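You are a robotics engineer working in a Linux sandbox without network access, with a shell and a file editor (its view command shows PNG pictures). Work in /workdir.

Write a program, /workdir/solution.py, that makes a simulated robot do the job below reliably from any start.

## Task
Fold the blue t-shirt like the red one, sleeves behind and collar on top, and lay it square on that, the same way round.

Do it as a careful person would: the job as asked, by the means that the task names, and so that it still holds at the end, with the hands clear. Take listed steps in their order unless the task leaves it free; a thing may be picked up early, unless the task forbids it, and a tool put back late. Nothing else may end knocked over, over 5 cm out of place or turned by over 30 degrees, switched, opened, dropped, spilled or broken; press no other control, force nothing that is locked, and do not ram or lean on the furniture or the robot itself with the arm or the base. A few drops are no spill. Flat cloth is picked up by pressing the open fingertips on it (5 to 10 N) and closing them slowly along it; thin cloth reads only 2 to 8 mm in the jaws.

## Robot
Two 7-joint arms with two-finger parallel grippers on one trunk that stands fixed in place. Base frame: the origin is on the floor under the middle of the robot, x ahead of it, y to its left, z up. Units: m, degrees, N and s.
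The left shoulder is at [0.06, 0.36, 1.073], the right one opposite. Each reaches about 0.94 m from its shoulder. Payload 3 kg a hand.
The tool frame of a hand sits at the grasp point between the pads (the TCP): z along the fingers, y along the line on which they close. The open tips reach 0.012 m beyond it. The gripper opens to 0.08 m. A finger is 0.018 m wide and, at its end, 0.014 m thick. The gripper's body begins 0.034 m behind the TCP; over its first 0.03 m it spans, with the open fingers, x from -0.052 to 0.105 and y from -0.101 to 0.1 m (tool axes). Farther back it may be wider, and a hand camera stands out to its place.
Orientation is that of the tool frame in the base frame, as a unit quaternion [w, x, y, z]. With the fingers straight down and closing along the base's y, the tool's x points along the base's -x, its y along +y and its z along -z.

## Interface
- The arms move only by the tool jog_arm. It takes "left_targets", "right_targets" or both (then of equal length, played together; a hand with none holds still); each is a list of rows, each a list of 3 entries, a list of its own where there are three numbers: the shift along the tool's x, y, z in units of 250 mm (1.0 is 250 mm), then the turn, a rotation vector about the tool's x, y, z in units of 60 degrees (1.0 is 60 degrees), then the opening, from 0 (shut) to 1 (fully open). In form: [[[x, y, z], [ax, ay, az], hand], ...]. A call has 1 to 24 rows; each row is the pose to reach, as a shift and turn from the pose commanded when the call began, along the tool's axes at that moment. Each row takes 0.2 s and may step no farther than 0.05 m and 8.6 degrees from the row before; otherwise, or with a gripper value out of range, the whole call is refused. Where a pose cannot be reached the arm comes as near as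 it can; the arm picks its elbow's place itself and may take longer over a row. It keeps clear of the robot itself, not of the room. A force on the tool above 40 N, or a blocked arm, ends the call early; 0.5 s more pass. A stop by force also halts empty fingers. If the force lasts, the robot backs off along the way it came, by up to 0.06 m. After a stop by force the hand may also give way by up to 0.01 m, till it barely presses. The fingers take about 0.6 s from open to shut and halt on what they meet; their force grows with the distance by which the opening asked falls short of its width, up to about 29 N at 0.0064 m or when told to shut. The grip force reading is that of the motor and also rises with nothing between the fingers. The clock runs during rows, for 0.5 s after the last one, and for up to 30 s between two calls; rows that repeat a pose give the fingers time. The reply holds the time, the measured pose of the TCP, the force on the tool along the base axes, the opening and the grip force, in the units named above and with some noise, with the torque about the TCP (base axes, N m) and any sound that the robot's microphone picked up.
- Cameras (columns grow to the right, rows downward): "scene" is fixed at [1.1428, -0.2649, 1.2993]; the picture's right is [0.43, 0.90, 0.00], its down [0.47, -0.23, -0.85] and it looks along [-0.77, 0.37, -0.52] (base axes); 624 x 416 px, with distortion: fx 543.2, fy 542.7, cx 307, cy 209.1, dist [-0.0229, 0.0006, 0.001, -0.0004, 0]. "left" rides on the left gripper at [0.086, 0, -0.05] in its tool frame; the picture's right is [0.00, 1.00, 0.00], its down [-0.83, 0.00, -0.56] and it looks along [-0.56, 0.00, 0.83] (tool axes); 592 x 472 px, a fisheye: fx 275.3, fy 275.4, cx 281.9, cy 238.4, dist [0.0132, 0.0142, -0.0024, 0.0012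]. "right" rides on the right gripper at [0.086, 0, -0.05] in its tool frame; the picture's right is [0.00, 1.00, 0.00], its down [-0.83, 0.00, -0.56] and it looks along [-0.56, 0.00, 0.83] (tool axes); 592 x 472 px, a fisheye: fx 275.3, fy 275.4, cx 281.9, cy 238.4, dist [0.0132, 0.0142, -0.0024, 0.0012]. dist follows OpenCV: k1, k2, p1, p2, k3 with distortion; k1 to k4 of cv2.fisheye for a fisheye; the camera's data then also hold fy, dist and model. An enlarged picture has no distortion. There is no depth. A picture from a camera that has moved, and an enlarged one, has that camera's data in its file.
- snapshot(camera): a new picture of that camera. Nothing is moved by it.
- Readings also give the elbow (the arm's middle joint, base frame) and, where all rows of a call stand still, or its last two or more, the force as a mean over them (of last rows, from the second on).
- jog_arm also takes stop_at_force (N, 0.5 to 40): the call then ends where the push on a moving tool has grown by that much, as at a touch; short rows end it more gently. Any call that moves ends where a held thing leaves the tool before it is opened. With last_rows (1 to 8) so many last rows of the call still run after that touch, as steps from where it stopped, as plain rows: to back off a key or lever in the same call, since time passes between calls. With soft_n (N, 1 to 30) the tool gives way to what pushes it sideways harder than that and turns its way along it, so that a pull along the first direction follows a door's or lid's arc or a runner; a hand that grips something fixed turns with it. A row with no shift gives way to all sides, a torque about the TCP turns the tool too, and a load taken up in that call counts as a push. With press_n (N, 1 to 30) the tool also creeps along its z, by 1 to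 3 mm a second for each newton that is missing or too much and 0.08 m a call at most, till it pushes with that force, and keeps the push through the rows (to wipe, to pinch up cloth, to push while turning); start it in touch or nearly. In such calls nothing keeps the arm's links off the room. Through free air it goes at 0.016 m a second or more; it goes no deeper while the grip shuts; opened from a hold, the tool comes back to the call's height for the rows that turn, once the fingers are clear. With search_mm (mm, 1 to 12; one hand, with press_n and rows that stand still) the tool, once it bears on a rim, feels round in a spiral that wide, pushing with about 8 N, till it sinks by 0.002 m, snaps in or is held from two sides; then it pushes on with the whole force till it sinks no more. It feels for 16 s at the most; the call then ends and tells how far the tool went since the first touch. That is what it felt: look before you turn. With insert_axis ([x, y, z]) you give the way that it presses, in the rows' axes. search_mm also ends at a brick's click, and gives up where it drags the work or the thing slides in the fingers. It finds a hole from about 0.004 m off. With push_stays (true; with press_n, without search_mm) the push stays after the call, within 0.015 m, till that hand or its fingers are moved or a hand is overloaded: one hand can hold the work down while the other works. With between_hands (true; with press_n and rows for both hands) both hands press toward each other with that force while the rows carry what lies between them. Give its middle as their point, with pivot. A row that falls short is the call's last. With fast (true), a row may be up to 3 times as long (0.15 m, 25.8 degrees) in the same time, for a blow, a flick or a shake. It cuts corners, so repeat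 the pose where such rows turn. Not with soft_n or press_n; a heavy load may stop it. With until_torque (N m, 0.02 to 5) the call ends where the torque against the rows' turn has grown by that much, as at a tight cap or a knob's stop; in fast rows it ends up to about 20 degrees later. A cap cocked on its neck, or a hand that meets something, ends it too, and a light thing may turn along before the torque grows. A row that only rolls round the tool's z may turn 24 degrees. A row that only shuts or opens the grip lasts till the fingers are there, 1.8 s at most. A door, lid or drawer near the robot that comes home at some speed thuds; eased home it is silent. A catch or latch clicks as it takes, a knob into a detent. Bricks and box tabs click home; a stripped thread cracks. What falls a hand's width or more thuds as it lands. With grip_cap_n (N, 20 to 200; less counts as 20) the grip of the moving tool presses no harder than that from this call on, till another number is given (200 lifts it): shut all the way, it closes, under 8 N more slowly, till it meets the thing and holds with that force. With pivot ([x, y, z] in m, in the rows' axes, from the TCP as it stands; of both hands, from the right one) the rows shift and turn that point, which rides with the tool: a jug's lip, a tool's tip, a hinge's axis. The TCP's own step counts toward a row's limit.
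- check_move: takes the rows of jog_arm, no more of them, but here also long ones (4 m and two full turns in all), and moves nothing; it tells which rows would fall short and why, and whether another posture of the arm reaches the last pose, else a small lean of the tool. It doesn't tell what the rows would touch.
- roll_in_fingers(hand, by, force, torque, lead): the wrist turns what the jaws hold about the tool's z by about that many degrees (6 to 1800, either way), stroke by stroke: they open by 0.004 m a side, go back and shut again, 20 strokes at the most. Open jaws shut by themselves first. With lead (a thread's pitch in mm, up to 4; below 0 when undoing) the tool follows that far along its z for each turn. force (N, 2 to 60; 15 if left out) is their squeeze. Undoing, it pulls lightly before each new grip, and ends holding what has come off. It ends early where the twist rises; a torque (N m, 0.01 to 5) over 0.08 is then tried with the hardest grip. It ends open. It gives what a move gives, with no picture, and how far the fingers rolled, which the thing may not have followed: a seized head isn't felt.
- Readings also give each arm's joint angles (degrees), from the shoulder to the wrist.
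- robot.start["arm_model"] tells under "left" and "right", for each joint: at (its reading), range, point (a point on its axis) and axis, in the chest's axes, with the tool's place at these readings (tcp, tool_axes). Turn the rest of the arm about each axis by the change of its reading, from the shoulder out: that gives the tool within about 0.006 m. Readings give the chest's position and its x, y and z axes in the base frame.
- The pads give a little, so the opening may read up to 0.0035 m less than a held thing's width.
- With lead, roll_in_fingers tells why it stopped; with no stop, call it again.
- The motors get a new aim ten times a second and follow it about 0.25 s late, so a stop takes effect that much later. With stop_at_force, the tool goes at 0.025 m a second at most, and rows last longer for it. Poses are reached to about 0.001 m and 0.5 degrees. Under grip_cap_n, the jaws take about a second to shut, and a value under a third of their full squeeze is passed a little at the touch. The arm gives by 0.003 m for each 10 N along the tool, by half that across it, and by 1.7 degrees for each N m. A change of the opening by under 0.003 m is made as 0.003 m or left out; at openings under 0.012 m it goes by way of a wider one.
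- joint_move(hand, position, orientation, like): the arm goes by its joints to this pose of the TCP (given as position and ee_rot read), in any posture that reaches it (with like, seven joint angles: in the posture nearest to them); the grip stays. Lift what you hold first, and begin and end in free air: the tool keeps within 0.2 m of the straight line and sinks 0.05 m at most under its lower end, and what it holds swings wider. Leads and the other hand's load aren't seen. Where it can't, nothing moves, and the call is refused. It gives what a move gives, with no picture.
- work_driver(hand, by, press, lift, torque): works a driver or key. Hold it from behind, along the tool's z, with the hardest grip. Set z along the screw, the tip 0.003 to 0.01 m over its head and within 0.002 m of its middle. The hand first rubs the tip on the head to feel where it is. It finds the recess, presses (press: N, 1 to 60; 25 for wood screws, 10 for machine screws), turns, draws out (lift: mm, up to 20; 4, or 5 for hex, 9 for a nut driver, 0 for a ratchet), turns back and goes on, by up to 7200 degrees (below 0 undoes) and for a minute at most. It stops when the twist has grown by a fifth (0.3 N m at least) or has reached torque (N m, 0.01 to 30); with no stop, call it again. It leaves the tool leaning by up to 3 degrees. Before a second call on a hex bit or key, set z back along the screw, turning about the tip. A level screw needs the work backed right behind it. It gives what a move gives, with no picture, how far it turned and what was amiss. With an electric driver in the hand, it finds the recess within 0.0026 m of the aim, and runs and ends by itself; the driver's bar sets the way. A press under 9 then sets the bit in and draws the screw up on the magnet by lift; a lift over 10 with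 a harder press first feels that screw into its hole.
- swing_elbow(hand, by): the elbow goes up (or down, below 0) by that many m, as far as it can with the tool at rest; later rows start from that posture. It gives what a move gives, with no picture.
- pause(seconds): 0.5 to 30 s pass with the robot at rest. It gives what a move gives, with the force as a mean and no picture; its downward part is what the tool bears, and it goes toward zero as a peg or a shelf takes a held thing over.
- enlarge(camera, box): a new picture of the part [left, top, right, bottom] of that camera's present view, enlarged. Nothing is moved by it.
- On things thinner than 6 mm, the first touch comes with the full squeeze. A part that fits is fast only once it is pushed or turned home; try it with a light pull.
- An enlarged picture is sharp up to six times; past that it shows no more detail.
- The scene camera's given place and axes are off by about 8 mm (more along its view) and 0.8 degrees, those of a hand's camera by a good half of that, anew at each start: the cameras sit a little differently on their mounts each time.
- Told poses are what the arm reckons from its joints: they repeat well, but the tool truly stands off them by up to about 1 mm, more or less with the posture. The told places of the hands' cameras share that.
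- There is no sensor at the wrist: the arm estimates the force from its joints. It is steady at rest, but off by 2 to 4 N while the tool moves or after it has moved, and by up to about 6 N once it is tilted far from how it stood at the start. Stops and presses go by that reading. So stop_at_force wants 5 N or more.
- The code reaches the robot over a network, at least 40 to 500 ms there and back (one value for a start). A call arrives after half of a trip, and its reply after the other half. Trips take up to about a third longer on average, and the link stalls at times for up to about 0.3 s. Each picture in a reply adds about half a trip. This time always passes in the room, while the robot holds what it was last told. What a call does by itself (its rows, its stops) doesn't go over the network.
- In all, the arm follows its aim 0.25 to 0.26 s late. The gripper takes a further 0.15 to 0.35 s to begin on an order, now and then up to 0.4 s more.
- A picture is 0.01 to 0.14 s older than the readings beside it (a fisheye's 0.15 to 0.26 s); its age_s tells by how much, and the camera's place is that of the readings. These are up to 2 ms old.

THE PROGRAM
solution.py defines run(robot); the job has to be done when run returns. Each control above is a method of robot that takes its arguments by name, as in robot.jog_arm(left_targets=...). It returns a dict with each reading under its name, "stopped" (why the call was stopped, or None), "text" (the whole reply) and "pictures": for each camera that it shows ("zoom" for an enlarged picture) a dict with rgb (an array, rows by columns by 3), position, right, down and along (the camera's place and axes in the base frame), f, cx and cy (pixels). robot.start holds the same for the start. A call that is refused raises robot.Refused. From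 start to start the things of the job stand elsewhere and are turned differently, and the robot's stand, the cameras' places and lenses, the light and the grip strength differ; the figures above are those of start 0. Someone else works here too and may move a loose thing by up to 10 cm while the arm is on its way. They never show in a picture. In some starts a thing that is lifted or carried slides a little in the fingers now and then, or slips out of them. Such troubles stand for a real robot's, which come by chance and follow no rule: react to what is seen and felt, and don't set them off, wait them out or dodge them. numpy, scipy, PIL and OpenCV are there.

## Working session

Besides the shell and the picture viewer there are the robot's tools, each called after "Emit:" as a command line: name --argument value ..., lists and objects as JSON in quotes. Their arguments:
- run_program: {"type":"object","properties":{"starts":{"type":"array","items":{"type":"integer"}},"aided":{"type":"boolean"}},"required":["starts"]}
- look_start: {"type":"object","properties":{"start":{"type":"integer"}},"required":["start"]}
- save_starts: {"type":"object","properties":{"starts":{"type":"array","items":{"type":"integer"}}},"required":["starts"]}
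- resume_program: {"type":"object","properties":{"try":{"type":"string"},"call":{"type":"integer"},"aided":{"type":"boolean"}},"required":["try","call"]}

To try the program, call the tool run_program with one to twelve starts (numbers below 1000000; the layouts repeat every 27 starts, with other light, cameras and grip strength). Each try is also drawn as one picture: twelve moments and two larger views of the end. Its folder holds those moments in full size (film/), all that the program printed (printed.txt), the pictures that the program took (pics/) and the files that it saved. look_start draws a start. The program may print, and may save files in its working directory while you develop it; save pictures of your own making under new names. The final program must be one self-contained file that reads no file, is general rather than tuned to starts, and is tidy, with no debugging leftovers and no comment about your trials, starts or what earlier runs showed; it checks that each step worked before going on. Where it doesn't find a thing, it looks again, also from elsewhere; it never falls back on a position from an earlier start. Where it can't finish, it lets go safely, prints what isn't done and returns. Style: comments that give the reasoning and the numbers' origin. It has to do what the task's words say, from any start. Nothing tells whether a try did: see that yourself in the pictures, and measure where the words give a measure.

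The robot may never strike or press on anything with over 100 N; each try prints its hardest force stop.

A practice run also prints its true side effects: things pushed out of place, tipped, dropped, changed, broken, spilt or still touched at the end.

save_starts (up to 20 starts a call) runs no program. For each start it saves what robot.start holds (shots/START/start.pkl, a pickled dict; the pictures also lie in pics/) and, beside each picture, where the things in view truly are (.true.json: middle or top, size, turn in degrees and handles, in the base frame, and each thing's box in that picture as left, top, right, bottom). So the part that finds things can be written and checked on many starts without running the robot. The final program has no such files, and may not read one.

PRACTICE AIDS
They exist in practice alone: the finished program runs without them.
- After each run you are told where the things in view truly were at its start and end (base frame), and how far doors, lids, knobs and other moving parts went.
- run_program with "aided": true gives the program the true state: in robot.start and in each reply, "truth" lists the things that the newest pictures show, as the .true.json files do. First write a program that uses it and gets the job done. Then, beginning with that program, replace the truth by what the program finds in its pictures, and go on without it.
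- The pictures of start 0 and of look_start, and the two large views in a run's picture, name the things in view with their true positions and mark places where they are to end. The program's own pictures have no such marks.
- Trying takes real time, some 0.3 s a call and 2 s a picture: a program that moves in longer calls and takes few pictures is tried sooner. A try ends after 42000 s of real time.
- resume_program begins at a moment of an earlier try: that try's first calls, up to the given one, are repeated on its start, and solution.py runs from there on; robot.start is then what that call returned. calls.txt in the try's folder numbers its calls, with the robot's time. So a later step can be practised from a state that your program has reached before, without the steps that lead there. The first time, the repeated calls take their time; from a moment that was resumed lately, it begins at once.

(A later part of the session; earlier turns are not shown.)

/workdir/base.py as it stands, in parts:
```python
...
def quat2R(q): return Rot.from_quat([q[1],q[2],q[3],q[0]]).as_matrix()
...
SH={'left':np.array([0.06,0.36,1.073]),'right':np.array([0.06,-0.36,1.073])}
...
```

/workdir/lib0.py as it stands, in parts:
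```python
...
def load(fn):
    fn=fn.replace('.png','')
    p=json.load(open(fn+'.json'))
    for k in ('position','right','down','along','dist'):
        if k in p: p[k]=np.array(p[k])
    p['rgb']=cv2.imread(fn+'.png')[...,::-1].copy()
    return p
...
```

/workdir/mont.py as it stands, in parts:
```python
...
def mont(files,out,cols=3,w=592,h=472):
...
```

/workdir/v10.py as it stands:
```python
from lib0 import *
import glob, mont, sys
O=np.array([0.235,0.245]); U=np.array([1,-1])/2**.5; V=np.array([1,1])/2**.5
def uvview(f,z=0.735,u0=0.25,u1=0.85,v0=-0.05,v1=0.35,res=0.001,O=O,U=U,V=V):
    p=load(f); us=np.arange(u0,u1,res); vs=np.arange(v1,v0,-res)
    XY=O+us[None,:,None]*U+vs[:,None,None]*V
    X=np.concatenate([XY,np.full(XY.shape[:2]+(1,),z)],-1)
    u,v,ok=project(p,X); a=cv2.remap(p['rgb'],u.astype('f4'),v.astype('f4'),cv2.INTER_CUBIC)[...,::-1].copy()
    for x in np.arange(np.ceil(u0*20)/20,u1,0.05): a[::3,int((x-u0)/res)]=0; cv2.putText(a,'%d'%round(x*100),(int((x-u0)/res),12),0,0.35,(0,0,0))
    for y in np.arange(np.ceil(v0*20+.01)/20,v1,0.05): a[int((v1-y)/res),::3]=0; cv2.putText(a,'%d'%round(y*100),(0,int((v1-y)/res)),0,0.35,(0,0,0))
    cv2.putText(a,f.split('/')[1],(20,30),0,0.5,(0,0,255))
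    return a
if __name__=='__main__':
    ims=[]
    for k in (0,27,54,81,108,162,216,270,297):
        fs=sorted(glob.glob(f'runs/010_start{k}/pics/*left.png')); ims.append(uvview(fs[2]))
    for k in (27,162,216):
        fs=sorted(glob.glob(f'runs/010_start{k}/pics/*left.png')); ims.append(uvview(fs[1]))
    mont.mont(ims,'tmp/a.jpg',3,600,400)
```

Emit:
run_program --starts '[0,27,54]' --aided true

```text
start 0: the program ran to its end; ended at 658 s after 280 calls; force stops 0; side effects: none; picture: runs/013_start0/film.png
truly, at the start (base frame, m): blue t-shirt middle [0.666, -0.018, 0.752], its own corners (two of the hem, then the upper outer ends) [[0.659, -0.073, 0.733], [0.663, -0.012, 0.732], [0.736, -0.023, 0.731], [0.545, 0.006, 0.732]], the middle of its top edge [0.661, 0.039, 0.732], 22% lying open; folded red t-shirt middle [0.528, 0.227, 0.761], turned -61.0 degrees; folded white t-shirt middle [0.534, 0.229, 0.74], turned -62.0 degrees
truly, at the end (base frame, m): blue t-shirt middle [0.666, -0.018, 0.752], its own corners (two of the hem, then the upper outer ends) [[0.659, -0.073, 0.733], [0.663, -0.012, 0.732], [0.736, -0.023, 0.731], [0.545, 0.006, 0.732]], the middle of its top edge [0.661, 0.039, 0.732], 22% lying open; folded red t-shirt middle [0.528, 0.227, 0.761], turned -61.0 degrees; folded white t-shirt middle [0.534, 0.229, 0.74], turned -62.0 degrees
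truly, parts that move: lotto drum crank turns from 0 (shut) to 360 (open) degrees: -0 at the start, -0 to -0 on the way, -0 at the end

start 27: the program ran to its end; ended at 591 s after 280 calls; force stops 0; side effects: none; picture: runs/013_start27/film.png
truly, at the start (base frame, m): blue t-shirt middle [0.666, -0.018, 0.752], its own corners (two of the hem, then the upper outer ends) [[0.659, -0.073, 0.733], [0.663, -0.012, 0.732], [0.736, -0.023, 0.731], [0.545, 0.006, 0.732]], the middle of its top edge [0.661, 0.039, 0.732], 22% lying open; folded red t-shirt middle [0.528, 0.227, 0.761], turned -61.0 degrees; folded white t-shirt middle [0.534, 0.229, 0.74], turned -62.0 degrees
truly, at the end (base frame, m): blue t-shirt middle [0.666, -0.018, 0.752], its own corners (two of the hem, then the upper outer ends) [[0.659, -0.073, 0.733], [0.663, -0.012, 0.732], [0.736, -0.023, 0.731], [0.545, 0.006, 0.732]], the middle of its top edge [0.661, 0.039, 0.732], 22% lying open; folded red t-shirt middle [0.528, 0.227, 0.761], turned -61.0 degrees; folded white t-shirt middle [0.534, 0.229, 0.74], turned -62.0 degrees

start 54: the program ran to its end; ended at 672 s after 280 calls; force stops 0; side effects: none; picture: runs/013_start54/film.png
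truly, at the start (base frame, m): blue t-shirt middle [0.666, -0.018, 0.752], its own corners (two of the hem, then the upper outer ends) [[0.659, -0.073, 0.733], [0.663, -0.012, 0.732], [0.736, -0.023, 0.731], [0.545, 0.006, 0.732]], the middle of its top edge [0.661, 0.039, 0.732], 22% lying open; folded red t-shirt middle [0.528, 0.227, 0.761], turned -61.0 degrees; folded white t-shirt middle [0.534, 0.229, 0.74], turned -62.0 degrees
truly, at the end (base frame, m): blue t-shirt middle [0.666, -0.018, 0.752], its own corners (two of the hem, then the upper outer ends) [[0.659, -0.073, 0.733], [0.663, -0.012, 0.732], [0.736, -0.023, 0.731], [0.545, 0.006, 0.732]], the middle of its top edge [0.661, 0.039, 0.732], 22% lying open; folded red t-shirt middle [0.528, 0.227, 0.761], turned -61.0 degrees; folded white t-shirt middle [0.534, 0.229, 0.74], turned -62.0 degrees
truly, parts that move: lotto drum crank turns from 0 (shut) to 360 (open) degrees: -0 at the start, -0 to -0 on the way, -0 at the end
```

```bash
cd /workdir; grep -A8 Traceback runs/013_start*/log.txt | cut -c1-200; python3 -c "
import pickle,numpy as np,re
o=pickle.load(open('runs/013_start0/chk.pkl','rb'))
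for x in o[::3]:
    r=x[5]; print(np.round(x[0]),np.round(x[1],2),np.round(x[2:5]),round(np.linalg.norm(np.array(r['left_position'])-r['right_position']),3),r['stopped'],re.findall(r'(\w+) hand out.*?: the arm (.{0,25})',r['text']),np.round(r['left_elbow'],2),np.round(r['right_elbow'],2))
"
```

```text
20.0 [0.6  0.25 0.87] [-20.  10. -37.] 0.224 None [('right', 'would meet the other arm;')] [0.33 0.38 1.26] [ 0.25 -0.19  1.27]
18.0 [0.64 0.08 0.97] [-15.   5.   0.] 0.217 None [('left', 'would meet the other arm;')] [0.34 0.4  1.23] [ 0.2  -0.26  1.35]
6.0 [0.67 0.09 0.97] [-16.   6.  34.] 0.252 stopped in row 11 (left hand): the arm was blocked (arm near the other arm); the commanded pose is now the measured one [] [0.36 0.49 1.11] [ 0.25 -0.19  1.28]
20.0 [0.39 0.13 0.87] [ 13. -18.   0.] 0.12 None [] [0.28 0.59 1.04] [ 0.22 -0.23  1.33]
24.0 [0.55 0.18 0.87] [ -7. -17.   0.] 0.241 None [('left', 'would meet the other arm;')] [0.31 0.57 1.12] [ 0.29 -0.23  1.27]
29.0 [0.65 0.09 0.97] [-6. 12.  0.] 0.12 None [] [0.36 0.47 1.15] [ 0.24 -0.26  1.32]
61.0 [ 0.63 -0.06  0.87] [ 4. -9.  0.] 0.121 None [] [0.38 0.38 1.11] [ 0.27 -0.3   1.31]
47.0 [ 0.43 -0.13  0.87] [ 6. 10.  0.] 0.12 None [] [0.38 0.4  1.14] [-0.08 -0.1   1.2 ]
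67.0 [ 0.52 -0.3   0.87] [ 6. -5.  0.] 0.2 None [('left', 'would meet the other arm;')] [0.36 0.25 1.12] [ 0.16 -0.35  1.38]
26.0 [ 0.39 -0.    0.87] [ 14. -16.   0.] 0.119 None [] [0.35 0.5  1.14] [ 0.1  -0.23  1.37]
85.0 [0.46 0.26 0.97] [-20.  -9.   0.] 0.222 stopped in row 13 (left hand): the arm was blocked (arm near the other arm); the commanded pose is now the measured one [] [0.12 0.62 1.26] [ 0.09 -0.12  1.29]
100.0 [ 0.59 -0.09  0.87] [-12.   4.   0.] 0.12 None [] [0.37 0.35 1.17] [ 0.27 -0.38  1.32]
104.0 [ 0.54 -0.21  0.87] [-7.  0.  0.] 0.12 None [] [0.36 0.26 1.16] [ 0.22 -0.4   1.36]
111.0 [0.55 0.19 0.87] [11. 13.  0.] 0.121 None [] [0.22 0.63 1.17] [ 0.32 -0.26  1.24]
135.0 [ 0.45 -0.21  0.87] [-15. -20.   0.] 0.253 stopped in row 11 (left hand): the arm was blocked (arm near the other arm); the commanded pose is now the measured one [] [0.34 0.29 1.23] [ 0.2  -0.38  1.37]
123.0 [0.49 0.25 0.97] [-6.  1.  0.] 0.12 None [] [0.13 0.58 1.3 ] [ 0.33 -0.25  1.21]
143.0 [0.64 0.07 0.87] [-16.   3.   0.] 0.175 None [('left', 'would meet the other arm;')] [0.33 0.44 1.24] [ 0.38 -0.32  1.13]
133.0 [0.47 0.12 0.97] [-11.   8.   0.] 0.119 None [] [0.15 0.45 1.37] [ 0.34 -0.37  1.24]
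148.0 [ 0.51 -0.24  0.87] [ -3. -15. -33.] 0.2 None [('left', 'would meet the other arm;')] [0.34 0.29 1.23] [ 0.31 -0.49  1.24]
157.0 [0.6  0.01 0.97] [-4.  9.  2.] 0.169 stopped in row 15 (left hand): the arm was blocked (arm near the other arm); the commanded pose is now the measured one [] [0.24 0.36 1.35] [ 0.36 -0.37  1.2 ]
159.0 [0.48 0.14 0.87] [ 10. -15.  20.] 0.12 None [] [-0.05  0.11  1.24] [ 0.38 -0.39  1.12]
149.0 [ 0.42 -0.3   0.87] [-20.  13.   0.] 0.215 None [('left', 'would meet the other arm;'), ('right', 'would meet the other arm;')] [0.07 0.05 1.18] [ 0.17 -0.64  1.2 ]
192.0 [ 0.39 -0.15  0.97] [-6. 10.  0.] 0.194 None [('left', 'would meet the other arm;')] [-0.08  0.11  1.23] [ 0.26 -0.52  1.27]
149.0 [0.45 0.14 0.87] [ -0. -13.   0.] 0.216 stopped in row 13 (left hand): the arm was blocked (arm near the other arm); the commanded pose is now the measured one [] [-0.1   0.08  1.12] [ 0.34 -0.31  1.23]
```

```bash
cd /workdir; cat > fitc.py <<'EOF'
import pickle,numpy as np
from ex import *
from scipy.optimize import differential_evolution
D=[]
for k in (0,27,54):
    for a,c,ll,lr,t,r in pickle.load(open(f'runs/013_start{k}/chk.pkl','rb')):
        pl,pr=np.array(r['left_position']),np.array(r['right_position']); s=np.linalg.norm(pl-pr)
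        txt=r['text']+str(r['stopped']); blocked='other arm' in txt
        if not blocked and s>0.125: continue
        D.append((pl,quat2R(r['left_ee_rot']),pr,quat2R(r['right_ee_rot']),blocked,a,s,ll,lr,t,c,r['left_elbow'],r['right_elbow']))
print(len(D),sum(d[4] for d in D))
def pts(h,p,R,bul):
    z=R[:,2]; w7=p-0.207*z; e=w7-SH[h]; e=e-(e@z)*z; e/=np.linalg.norm(e); W=w7-0.088*e
    f=SH[h]-W; f[2]+=0.25; f/=np.linalg.norm(f); sd=np.cross(z,e)
    return np.array([p-0.08*z,w7,W,W+bul*sd,W+0.12*f+bul*sd*0.7,W+0.22*f])
def gap(d,x):
    A=pts('left',d[0],d[1],x[0]);B=pts('right',d[2],d[3],x[0]); r=x[1:]
    return (np.linalg.norm(A[:,None]-B[None],axis=2)-r[:,None]-r[None]).min()
def cost(x): return sum((g if d[4] else 0) if (g:=gap(d,x))>0 else (-g*0.3 if d[4] else -g) for d in D)
res=differential_evolution(cost,[(-0.12,0.12)]+[(0.02,0.1)]*6,maxiter=25,popsize=8,seed=1,polish=False); x=res.x; print(x.round(3),res.fun)
g=np.array([gap(d,x) for d in D]); bl=np.array([d[4] for d in D])
print('blocked',np.percentile(g[bl],[5,25,50,75,90,100]).round(3),'free',np.percentile(g[~bl],[0,10,25,50]).round(3))
for d,gg in zip(D,g):
    if d[4] and gg>0.025: print(round(gg,3),np.round(d[5:10],2),d[10].round(2),np.round(d[11],2),np.round(d[12],2))
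EOF
python3 fitc.py
```

```text
196 118
[-0.004  0.057  0.054  0.059  0.027  0.086  0.036] 1.6578891874983026
blocked [-0.066 -0.022 -0.008  0.008  0.019  0.087] free [-0.041 -0.01  -0.004  0.012]
0.087 [66.87  0.2   6.36 -4.63  0.  ] [ 0.52 -0.3   0.87] [0.36 0.25 1.12] [ 0.16 -0.35  1.38]
0.028 [156.78   0.17  -3.67   9.05   1.91] [0.6  0.01 0.97] [0.24 0.36 1.35] [ 0.36 -0.37  1.2 ]
0.059 [149.43   0.22  -0.26 -13.31   0.  ] [0.45 0.14 0.87] [-0.1   0.08  1.12] [ 0.34 -0.31  1.23]
0.042 [104.79   0.19  -6.7   -5.43   0.  ] [ 0.43 -0.16  0.87] [0.09 0.15 1.32] [ 0.15 -0.36  1.39]
0.034 [ 89.01   0.23  -7.09 -17.11   0.  ] [0.45 0.11 0.97] [0.12 0.48 1.37] [ 0.04 -0.15  1.32]
0.077 [128.12   0.19 -10.67  13.19   0.  ] [0.65 0.04 0.87] [0.17 0.11 1.25] [ 0.38 -0.37  1.15]
0.049 [131.36   0.23  -2.11 -12.38   0.  ] [ 0.74 -0.08  0.97] [0.23 0.15 1.26] [ 0.37 -0.36  1.17]
0.026 [77.62  0.13  0.45 10.49 -6.76] [ 0.64 -0.15  0.97] [0.36 0.25 1.16] [ 0.21 -0.29  1.35]
0.054 [147.43   0.26  -8.27 -19.82  21.73] [0.56 0.16 0.97] [0.1  0.41 1.39] [ 0.23 -0.2   1.3 ]
```

```bash
cd /workdir; cat > v10c.py <<'EOF'
from v10 import *
ims=[]
a=29; d=np.array([np.sin(np.radians(a)),-np.cos(np.radians(a))])
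for k in (27,81,162,216,243,270,297):
    fs=sorted(glob.glob(f'runs/010_start{k}/pics/*left.png'))
    im=uvview(fs[-1],0.785,-0.15,0.15,-0.15,0.15,0.0007,np.array([0.528,0.227]),d,np.array([-d[1],d[0]]))
    f=lambda x,y:(int((x+0.15)/0.0007),int((0.15-y)/0.0007))
    cv2.rectangle(im,f(-0.0945,-0.1145),f(0.0945,0.1145),(0,255,0)); ims.append(im)
ims.append(cv2.imread('runs/010_start297/film.png')[-520:])
mont.mont(ims,'tmp/a.jpg',4,430,430)
mont.mont([sorted(glob.glob(f'runs/010_start{k}/pics/*scene.png'))[-1] for k in (27,81,162,216,270,297)],'tmp/b.jpg',3,624,416)
EOF
python3 v10c.py
```

```text
(no output)
```

View /workdir/tmp/a.jpg

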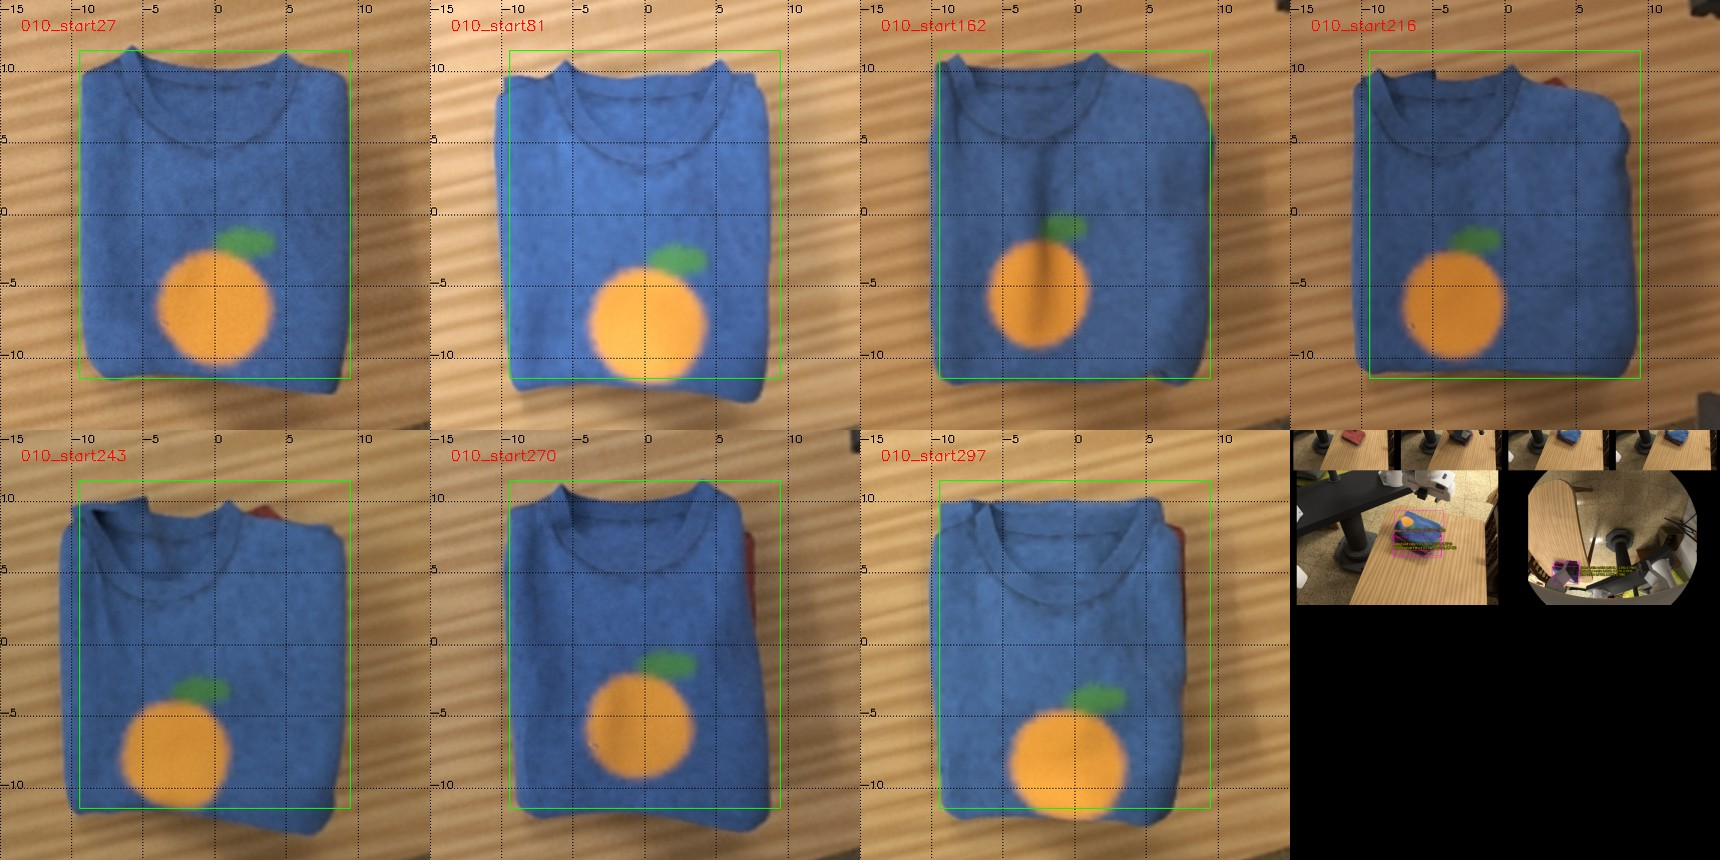

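```bash
cd /workdir && ls && cat base.py && cat ex.py
```

```text
__pycache__
base.py
ex.py
exp008.py
exp010.py
fitc.py
kin.py
lay.py
lib0.py
mont.py
pics
runs
shots
solution.py
start0
tmp
v10.py
v10c.py
v11.py
v11b.py
import numpy as np, cv2, time, os, pickle, glob
from scipy.spatial.transform import Rotation as Rot, Slerp
SIDES=('left','right')
def quat2R(q): return Rot.from_quat([q[1],q[2],q[3],q[0]]).as_matrix()
def R2quat(R):
    q=Rot.from_matrix(R).as_quat(); return [float(q[3]),float(q[0]),float(q[1]),float(q[2])]
DOWN=np.diag([-1.,1,-1])
def orient(yaw=0., lean=0., roll=0.):
    """fingers down; heading yaw (deg); tips leaned toward the heading by lean"""
    return (Rot.from_euler('z',yaw,degrees=True)*Rot.from_euler('y',-lean,degrees=True)*Rot.from_euler('x',roll,degrees=True)).as_matrix()@DOWN
def leaned(yaw, toward, lean):
    a=np.radians(toward); return Rot.from_rotvec(np.radians(lean)*np.array([np.sin(a),-np.cos(a),0])).as_matrix()@orient(yaw)
LOG=open('log.txt','w') if 'runs' in os.getcwd() else None
def say(*a): print(*a,file=LOG,flush=True)
class Bot:
    def __init__(s, robot):
        s.r=robot; s.last=robot.start; s.grip={h:(1.0 if s.last[h+'_width']>0.07 else 0.0 if s.last[h+'_width']<0.02 else s.last[h+'_width']/0.08) for h in SIDES}
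        s.t0=time.time(); s.n=0; s.truth=None; s.note(robot.start)
    def note(s,r):
        for t in r.get('truth',[]):
            if 'blue' in t['name']: s.truth=t
    def pos(s,h): return np.array(s.last[h+'_position'])
    def rot(s,h): return quat2R(s.last[h+'_ee_rot'])
    def log(s,tag):
        L=s.last
        say(f"[{time.time()-s.t0:5.0f}] t={L['t']} {tag}", *[f"{h[0]}:{np.round(L[h+'_position'],3).tolist()} Fz{L[h+'_force'][2]} w{L[h+'_width']}" for h in SIDES],(L['stopped'] or ''), *[l for l in L['text'].split('\n') if ':' not in l or 'short' in l])
    def rows(s, paths, **kw):
        n=len(next(iter(paths.values())))
        for i in range(0,n,24):
            a={}
            for h,path in paths.items():
                p0,R0=s.pos(h),s.rot(h)
                a[h+'_targets']=[[ (R0.T@(p-p0)/0.25).tolist(), (Rot.from_matrix(R0.T@R).as_rotvec(degrees=True)/60).tolist(), float(g)] for p,R,g in path[i:i+24]]
                s.grip[h]=path[min(i+23,n-1)][2]
            s.last=s.r.jog_arm(**a,**kw)
            if s.last['stopped']: break
        return s.last
    def path(s, step=0.045, turn=8.2, tag='', ease=False, **kw):
        """kw: hand -> list of waypoints (p,R,grip), equal lengths"""
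        W={h:kw.pop(h) for h in SIDES if h in kw}
        for h in W:
            cur=(s.pos(h),s.rot(h),s.grip[h]); out=[cur]
            for g in W[h]:
                g=list(g)+[None]*3
                cur=(np.array(g[0],float) if g[0] is not None else cur[0], g[1] if g[1] is not None else cur[1], g[2] if g[2] is not None else cur[2]); out.append(cur)
            W[h]=out
        m=len(next(iter(W.values())))
        T=[0]
        for i in range(1,m):
            T.append(T[-1]+max(1e-3,*[max(np.linalg.norm(w[i][0]-w[i-1][0])/step,np.degrees(Rot.from_matrix(w[i-1][1].T@w[i][1]).magnitude())/turn) for w in W.values()]))
        n=int(np.ceil(T[-1])); v=np.ones(n)
        if ease: v=np.convolve(v,np.ones(6))
        ts=np.minimum(np.cumsum(v)/v.sum()*T[-1],T[-1])
        paths={}
        for h,w in W.items():
            Rs=Slerp(T,Rot.from_matrix([x[1] for x in w]))(ts).as_matrix()
            P=np.array([np.interp(ts,T,[x[0][k] for x in w]) for k in range(3)]).T
            paths[h]=[(P[j],Rs[j],w[max(1,int(np.searchsorted(T,ts[j]-1e-9)))][2]) for j in range(len(ts))]
        s.rows(paths,**kw); s.log('path '+tag); return s.last
    def move(s,**kw):
        for h in SIDES:
            if h in kw: kw[h]=[kw[h]]
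        return s.path(**kw)
    def hand(s,**kw):
        s.rows({h:[(s.pos(h),s.rot(h),g)] for h,g in kw.items()}); s.log('hand')
    def pinch(s,h,p,R,open_=0.6,z=0.728):
        s.path(**{h:[([*p,z+0.09],R,open_),([*p,z+0.03],),]})
        P=np.array([*p,z+0.019])
        s.rows({h:[(P,R,open_)]*2},press_n=6); s.log('press')
        P=s.pos(h)
        s.rows({h:[(P,R,g) for g in (open_/2,0,0)]},press_n=6); s.log('pinch')
    def snap(s,*cs):
        for c in cs:
            r=s.r.snapshot(camera=c); s.note(r); s.last={**r,'stopped':None} if 'left_position' in r else s.last
            f=sorted(glob.glob('pics/*.png'))[-1]
            if s.truth: say('   ',f,s.truth['own_corners'],s.truth['neck'],s.truth['lies_open'],s.truth['top_z'])
            else: say('   ',f)
        return r['pictures'][c]
    def corner(s,n): return np.array(s.truth['own_corners'][{'H1':0,'H2':1,'S2':2,'S1':3}[n]])
SH={'left':np.array([0.06,0.36,1.073]),'right':np.array([0.06,-0.36,1.073])}
def ang(d): return np.degrees(np.arctan2(d[1],d[0]))
def unit(a): return np.array([np.cos(np.radians(a)),np.sin(np.radians(a))])
def stretch(h,p,R):
    w=np.array(p)-0.207*R[:,2]-SH[h]; a=w@R[:,2]
    return np.hypot(a,np.linalg.norm(w-a*R[:,2])-0.088)
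def yaw_in(h,p,yaw):
    r=ang(np.array(p[:2])-SH[h][:2]); mid=r+(45 if h=='right' else -45)
    y=(yaw-mid+180)%360-180+mid
    return y if abs(y-mid)<152 else None
def best_pose(h,pts,heading,both=True):
    """yaw and pitch (per point) that reach the points"""
    out=[]
    for k,y0 in enumerate((heading,heading+180) if both else (heading,)):
        y=yaw_in(h,pts[0],y0)
        if y is None or yaw_in(h,pts[-1],y0) is None: continue
        ls=[];cost=0.02*k
        for p in pts:
            hi=14 if p[2]<0.76 else 30
            c=[(max(0,stretch(h,p,orient(y,l))-0.705)*100+abs(l)/60,l) for l in range(-30,hi+1,2)]
            cost+=min(c)[0]; ls.append(min(c)[1])
        out.append((cost,h,y,ls))
    return min(out) if out else (99,h,0,[0]*len(pts))
import sys, os, traceback
sys.path.insert(0,'/workdir')
from base import *
Z=0.728
O=np.array([0.235,0.245]); U=unit(-45); V=unit(45)
def T(u,v,z=0): return np.array([*(O+u*U+v*V),Z+0.012+z])
def uv(p): return np.array([(p[:2]-O)@U,(p[:2]-O)@V])
def P3(xy,z): return np.array([xy[0],xy[1],z])
PARK={'left':([0.5,0.40,1.1],-20),'right':([0.55,-0.4,1.1],20)}
def cur_yaw(b,h):
    R=b.rot(h); y=ang(R[:2,1])-90
    r=ang(b.pos(h)[:2]-SH[h][:2]); mid=r+(45 if h=='right' else -45)
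    return (y-mid+180)%360-180+mid
def pose(h,a,lean,tilt):
    yaw=a-180 if h=='left' else a
    t=np.radians(a-90)
    return Rot.from_rotvec(np.radians(tilt)*np.array([np.sin(t),-np.cos(t),0])).as_matrix()@orient(yaw,lean)
def fit(h,p,a,lean=0,tilt=0,free_tilt=True):
    if stretch(h,p,pose(h,a,lean,tilt))<0.703: return pose(h,a,lean,tilt)
    best=None
    for l in range(-30,16,5):
        for t in (range(-55,56,5) if free_tilt else [tilt]):
            R=pose(h,a,l,t); c=max(0,stretch(h,p,R)-0.703)*5000+np.hypot(l-lean,t-tilt)
            if best is None or c<best[0]: best=(c,R)
    return best[1]
def pair(c,a,s,lean=(0,0),tilt=0,g=None,free_tilt=True):
    d=np.array([*unit(a),0])*s/2
    return {h:(c+sg*d,fit(h,c+sg*d,a,l,tilt,free_tilt),g) for h,sg,l in (('left',1,lean[0]),('right',-1,lean[1]))}
def both(b,Ws,**kw): return b.path(left=[w['left'] for w in Ws],right=[w['right'] for w in Ws],**kw)
def goto(b,**tg):
    """tg: hand -> (p,yaw,R,g), turning the allowed way round"""
    W={}
    for h,(p,yaw,R,g) in tg.items():
        y0=cur_yaw(b,h); p0=b.pos(h); p=np.array(p); y=yaw_in(h,p,yaw); y=yaw if y is None else y
        W[h]=[((p0+p)/2,orient((y0+y)/2,0),g),(p,R,g)]
    b.path(**W,fast=True,step=0.08,turn=22)
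def look(b,p=(0.62,0.02,1.05),yaw=-45,h='left'):
    o='left' if h=='right' else 'right'
    goto(b,**{h:(p,yaw,orient(yaw,-15),1),o:(np.array([0.6,-0.35,1.0]),135,orient(135),1)}); b.snap(h,'scene')
    say('   UV',{n:uv(b.corner(n)).round(3).tolist() for n in ('H1','H2','S1','S2')},uv(np.array(b.truth['neck'])).round(3))
def pinch2(b,W,g,n=6,th=0.004,zs=Z):
    b.path(**{h:[(P3(w[0],zs+0.012+th+0.008),w[1],g)] for h,w in W.items()})
    b.rows({h:[(P3(w[0],zs+0.012+th+0.001),w[1],g)]*2 for h,w in W.items()},press_n=n); b.log('press')
    b.rows({h:[(b.pos(h),w[1],g*f) for f in (0.5,0)] for h,w in W.items()},press_n=n); b.log('pinch')
def airgrab(b,h,name,up=0.014):
    sg=1 if h=='left' else -1
    R=orient(-90*sg,88)
    c=b.corner(name)
    b.move(**{h:(c+[0,sg*0.13,up],R,1)})
    b.snap(h); c=b.corner(name)
    b.move(**{h:(c+[0,sg*0.0,up],R,1)},step=0.03)
    b.snap(h)
    b.hand(**{h:0})
def guarded(f):
    def run(robot):
        try: f(robot)
        except Exception: say(traceback.format_exc())
    return run
```

```bash
cd /workdir && cat exp010.py && cat lib0.py && cat v10.py && cat mont.py && cat lay.py && cat kin.py
```

```text
import sys
sys.path.insert(0,'/workdir')
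from ex import *
@guarded
def run(robot):
    b=Bot(robot)
    k=int(os.getcwd().split('start')[-1])//27
    red=[t for t in robot.start['truth'] if 'red' in t['name']][0]; say(red)
    pc=np.array([0.528,0.227]); pa=29; top=0.772
    p=np.array([0.552,0.0]); yaw=-10
    b.path(right=[([0.5,-0.32,1.1],orient(90,0)),([0.47,-0.30,1.05],orient(90,88))],left=[([*p,0.9],orient(yaw/2)),([*p,0.85],orient(yaw),0.6)])
    pinch2(b,{'left':(p,orient(yaw))},0.6)
    b.path(left=[([*p,1.05],orient(-45)),([0.46,0.08,1.45],orient(-90))],ease=True)
    b.snap('right')
    airgrab(b,'right','S2')
    w=0.444; uc=0.535
    W=pair(T(uc,-0.06,0.42),135,w)
    b.path(right=[([0.6,-0.18,1.08],orient(110,45)),W['right']],left=[([0.44,0.04,1.33],orient(-70,0)),W['left']],ease=True)
    b.snap('scene')
    B=[pair(T(uc,-0.08,0.17),135,w),pair(T(uc,-0.06,0.13),135,w),pair(T(uc,0.05,0.08),135,w,tilt=15),pair(T(uc,0.18,0.06),135,w,tilt=25),pair(T(uc,0.18,0.035),135,w,tilt=25)]
    for x in B[2:]: x['left']=(x['left'][0]+[0,0,0.035],orient(-45))
    both(b,B); b.snap('scene')
    b.hand(left=0.5,right=0.5)
    b.move(left=(b.pos('left')+[0,0,0.1],),right=(b.pos('right')+[-0.03,0,0.1],))
    look(b)
    # mid-line hold
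    um=(uv(b.corner('H1'))[0]+uv(b.corner('H2'))[0])/2
    s=[0.28,0.26][k%2]; g=[0.4,0.55][(k//2)%2]; vm=0.18-[0.10,0.11,0.09][k%3]
    W=pair(T(um,vm,0.08),135,s,lean=(-10,0),free_tilt=False)
    goto(b,**{h:(W[h][0],135 if h=='right' else -45,W[h][1],g) for h in SIDES})
    pinch2(b,W,g)
    uc=0.51; v0=0.025
    both(b,[pair(T(um,vm,0.1),135,s),pair(T(uc,0.15,0.26),135,s+0.004,tilt=20),pair(T(uc,0.27,0.25),135,s+0.004,tilt=40)],ease=True); b.snap('scene')
    tl=[30,50][(k//4)%2]
    both(b,[pair(T(uc,0.26,0.21),135,s+0.004,tilt=40),pair(T(uc,0.10,0.075),135,s+0.004,tilt=tl),pair(T(uc,v0+0.005,0.012),135,s+0.004,lean=(-8,0),tilt=tl)],step=0.03); b.snap('scene')
    b.hand(left=0.3,right=0.3)
    b.path(**{h:[(b.pos(h)-b.rot(h)[:,2]*0.05,),(b.pos(h)-b.rot(h)[:,2]*0.05+[0,0,0.07],)] for h in SIDES})
    look(b)
    # line hold
    ul=uc-0.094; s=0.165; g=[0.5,0.75,0.62][(k//2)%3]; n=[6,9][(k//6)%2]
    W=pair(T(ul,v0+0.018+s/2,0.08),45,s,lean=(5,10),free_tilt=False)
    goto(b,**{h:(W[h][0]+[0,0,0.03]+np.array([*V,0])*(0.03 if h=='left' else -0.03),45 if h=='right' else -135,W[h][1],g) for h in SIDES})
    both(b,[W]); b.snap('left')
    pinch2(b,W,g,n,th=0.008)
    A=unit(pa); L=unit(pa+90); c=pc+A*(-0.1145+0.018+s/2)
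    def Q(x,z,tilt): return pair(P3(c+L*x,top+z),pa,s+0.003,lean=(10,10),tilt=tilt)
    both(b,[pair(T(ul,v0+0.018+s/2,0.12),45,s,lean=(10,10)),pair(T(ul,v0+0.1,0.38),40,s+0.003,lean=(10,10)),Q(0.05,0.37,0)],ease=True)
    b.snap('scene')
    x2=[-0.10,-0.085][(k//3)%2]; tl=[25,45][k%2]
    both(b,[Q(0.05,0.335,0),Q(-0.04,0.25,0),Q(x2,0.19,0)],step=0.03); b.snap('scene')
    both(b,[Q(-0.07,0.155,10),Q(0.02,0.075,tl),Q(0.088,0.024,tl)],step=0.03); b.snap('scene')
    b.hand(left=0.35,right=0.35)
    b.path(**{h:[(b.pos(h)-b.rot(h)[:,2]*0.05,),(b.pos(h)-b.rot(h)[:,2]*0.05+[0,0,0.07],)] for h in SIDES})
    look(b,(0.53,0.23,1.02),-60)
import numpy as np, cv2, pickle, json
def project(p, X):
    d = X - p['position']
    x, y, z = d@p['right'], d@p['down'], d@p['along']
    k = p.get('dist')
    if p.get('model')=='fisheye':
        r = np.hypot(x,y)+1e-12; th=np.arctan2(r,z)
        t = th*(1+k[0]*th**2+k[1]*th**4+k[2]*th**6+k[3]*th**8)
        u, v = x/r*t, y/r*t
        ok = th<1.15
    else:
        ok = z>0.02
        z=np.where(ok,z,1)
        u,v=x/z,y/z
        ok&=(u*u+v*v<1.2)
        if k is not None:
            r2=u*u+v*v; g=1+k[0]*r2+k[1]*r2*r2+k[4]*r2**3
            u,v=u*g+2*k[2]*u*v+k[3]*(r2+2*u*u), v*g+k[2]*(r2+2*v*v)+2*k[3]*u*v
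    return p['cx']+p['f']*u, p['cy']+p.get('fy',p['f'])*v, ok
def ortho(p, z=0.73, x0=1.3,x1=0.1,y0=0.9,y1=-0.9,res=0.003):
    xs=np.arange(x0,x1,-res); ys=np.arange(y0,y1,-res)
    X=np.stack([*np.meshgrid(xs,ys,indexing='ij'),np.full((len(xs),len(ys)),z)],-1)
    u,v,ok=project(p,X)
    im=cv2.remap(p['rgb'],u.astype('f4'),v.astype('f4'),cv2.INTER_LINEAR)
    im[~ok]=0
    return im
def load(fn):
    fn=fn.replace('.png','')
    p=json.load(open(fn+'.json'))
    for k in ('position','right','down','along','dist'):
        if k in p: p[k]=np.array(p[k])
    p['rgb']=cv2.imread(fn+'.png')[...,::-1].copy()
    return p
def grid(f,z=0.733,x0=1.05,x1=0.45,y0=0.33,y1=-0.3,res=0.001):
    a=ortho(load(f) if isinstance(f,str) else f,z,x0,x1,y0,y1,res)[...,::-1].copy()
    for x in np.arange(0.2,1.25,0.1): cv2.putText(a,'%.1f'%x,(0,int((x0-x)/res)),0,0.4,(0,255,255)); cv2.line(a,(0,int((x0-x)/res)),(2000,int((x0-x)/res)),(90,90,90))
    for y in np.arange(-0.8,0.7,0.1): cv2.putText(a,'%.1f'%y,(int((y0-y)/res),30),0,0.4,(0,255,255)); cv2.line(a,(int((y0-y)/res),0),(int((y0-y)/res),2000),(90,90,90))
    return a
from lib0 import *
import glob, mont, sys
O=np.array([0.235,0.245]); U=np.array([1,-1])/2**.5; V=np.array([1,1])/2**.5
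def uvview(f,z=0.735,u0=0.25,u1=0.85,v0=-0.05,v1=0.35,res=0.001,O=O,U=U,V=V):
    p=load(f); us=np.arange(u0,u1,res); vs=np.arange(v1,v0,-res)
    XY=O+us[None,:,None]*U+vs[:,None,None]*V
    X=np.concatenate([XY,np.full(XY.shape[:2]+(1,),z)],-1)
    u,v,ok=project(p,X); a=cv2.remap(p['rgb'],u.astype('f4'),v.astype('f4'),cv2.INTER_CUBIC)[...,::-1].copy()
    for x in np.arange(np.ceil(u0*20)/20,u1,0.05): a[::3,int((x-u0)/res)]=0; cv2.putText(a,'%d'%round(x*100),(int((x-u0)/res),12),0,0.35,(0,0,0))
    for y in np.arange(np.ceil(v0*20+.01)/20,v1,0.05): a[int((v1-y)/res),::3]=0; cv2.putText(a,'%d'%round(y*100),(0,int((v1-y)/res)),0,0.35,(0,0,0))
    cv2.putText(a,f.split('/')[1],(20,30),0,0.5,(0,0,255))
    return a
if __name__=='__main__':
    ims=[]
    for k in (0,27,54,81,108,162,216,270,297):
        fs=sorted(glob.glob(f'runs/010_start{k}/pics/*left.png')); ims.append(uvview(fs[2]))
    for k in (27,162,216):
        fs=sorted(glob.glob(f'runs/010_start{k}/pics/*left.png')); ims.append(uvview(fs[1]))
    mont.mont(ims,'tmp/a.jpg',3,600,400)
import cv2,numpy as np,sys,glob,os
def mont(files,out,cols=3,w=592,h=472):
    ims=[]
    for f in files:
        a=cv2.imread(f) if isinstance(f,str) else f
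        s=min(w/a.shape[1],h/a.shape[0]); a=cv2.resize(a,None,fx=s,fy=s,interpolation=cv2.INTER_AREA if s<1 else cv2.INTER_CUBIC)
        c=np.zeros((h,w,3),'u1'); c[:a.shape[0],:a.shape[1]]=a[:h,:w]
        if isinstance(f,str): cv2.putText(c,f.split('/')[1][:12]+' '+os.path.basename(f)[:-4],(4,14),0,0.45,(0,255,255),1)
        ims.append(c)
    while len(ims)%cols: ims.append(ims[0]*0)
    cv2.imwrite(out,np.vstack([np.hstack(ims[i:i+cols]) for i in range(0,len(ims),cols)]),[cv2.IMWRITE_JPEG_QUALITY,90])
if __name__=='__main__':
    cols,w,h=map(int,sys.argv[1:4])
    mont(sys.argv[4:],'tmp/a.jpg',cols,w,h)
import pickle, json, glob, numpy as np
for k in range(27):
    s=pickle.load(open(f'shots/{k}/start.pkl','rb'))
    T={}
    for f in glob.glob(f'shots/{k}/**/*.true.json',recursive=True):
        j=json.load(open(f)); j=j if isinstance(j,list) else j.get('things',j)
        for t in j: T[t['name']]=t
    b=T.get('blue t-shirt'); r=T.get('folded red t-shirt')
    print(k,np.round(s['left_position'],2),np.round(s['right_position'],2),'heap',b and b['centre'][:2],'S1',b and b['own_corners'][3][:2],'pile',r and r['centre'],r and r['yaw']+90, r and r['size'], np.round(s['chest position'],2))
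import numpy as np
from base import orient, Rot
def rodr(a,t):
    K=np.array([[0,-a[2],a[1]],[a[2],0,-a[0]],[-a[1],a[0],0]]); return np.eye(3)+np.sin(t)*K+(1-np.cos(t))*K@K
class Arm:
    def __init__(s,m,chest=(0,0,1.073)):
        s.at=np.radians(m['at']); s.lim=np.radians(m['range']); s.pt=np.array(m['point'])+chest
        s.ax=np.array(m['axis']); s.ax/=np.linalg.norm(s.ax,axis=1)[:,None]; s.tcp=np.array(m['tcp'])+chest; s.R=np.array(m['tool_axes']).T
    def fk(s,q):
        R=np.eye(3); t=np.zeros(3); P=[];A=[]
        for i in range(7):
            P.append(R@s.pt[i]+t); A.append(R@s.ax[i])
            Ri=rodr(s.ax[i],q[i]-s.at[i]); t=t+R@(s.pt[i]-Ri@s.pt[i]); R=R@Ri
        p=R@s.tcp+t; P=np.array(P);A=np.array(A)
        return p,R@s.R,np.vstack([np.cross(A,p-P).T,A.T*0.3]),P
    def ik(s,q,p,R,n=30):
        q=q.copy(); mid=s.lim.mean(1); half=(s.lim[:,1]-s.lim[:,0])/2
        for _ in range(n):
            pp,RR,J,_=s.fk(q); e=np.r_[p-pp,0.3*Rot.from_matrix(R@RR.T).as_rotvec()]
            Ji=J.T@np.linalg.inv(J@J.T+1e-3*np.eye(6))
            g=-0.1*((q-mid)/half)**3
            q=np.clip(q+Ji@e+(np.eye(7)-np.linalg.pinv(J)@J)@g,s.lim[:,0],s.lim[:,1])
        pp,RR,J,P=s.fk(q)
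        return q,np.linalg.norm(p-pp),np.degrees(Rot.from_matrix(R@RR.T).magnitude()),P
    def go(s,q,p,R):
        p0,R0,_,_=s.fk(q); rv=Rot.from_matrix(R0.T@R).as_rotvec()
        for k in np.linspace(0.1,1,10): q,e,a,P=s.ik(q,p0+(np.array(p)-p0)*k,R0@Rot.from_rotvec(rv*k).as_matrix(),6)
        return s.ik(q,np.array(p),R)
if __name__=='__main__':
    import pickle
    d=pickle.load(open('shots/0/start.pkl','rb'))
    A={h:Arm(d['arm_model'][h]) for h in ('left','right')}
    for h,p,o in [('left',[0.4,0.4,1.15],(-55,70)),('right',[.45,-.1,1.45],(90,0)),('right',[.45,-.1,1.45],(0,0)),('right',[.45,-.1,1.45],(170,0)),('right',[.45,-.1,1.45],(-90,0)),('left',[.45,-.1,.97],(-50,90)),('left',[.45,-.1,.97],(-90,90)),('left',[.45,-.1,.97],(-20,90)),('left',[.45,-.1,.97],(-50,75)),('left',[.45,-.1,1.17],(-50,90)),('left',[.45,.15,.97],(-90,90)),('left',[.35,.1,.97],(-70,80)),('left',[.55,0,.97],(-60,80)),('left',[.45,.1,1.45],(-170,0)),('left',[.45,.1,1.45],(100,0))]:
        q,e,a,P=A[h].go(A[h].at,p,orient(*o)); print(h,p,o,np.degrees(q).round(),round(e,3),round(a,1),'elbow',P[3].round(2),'wrist',P[4].round(2))
    import json
    print(np.degrees(A['right'].go(A['right'].at,[0.6592, -0.0204, 1.0008],orient(30,0))[0]).round(), 'real [19.1, 29.0, 12.8, 89.0, -6.9, 63.0, 3.5]')
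```

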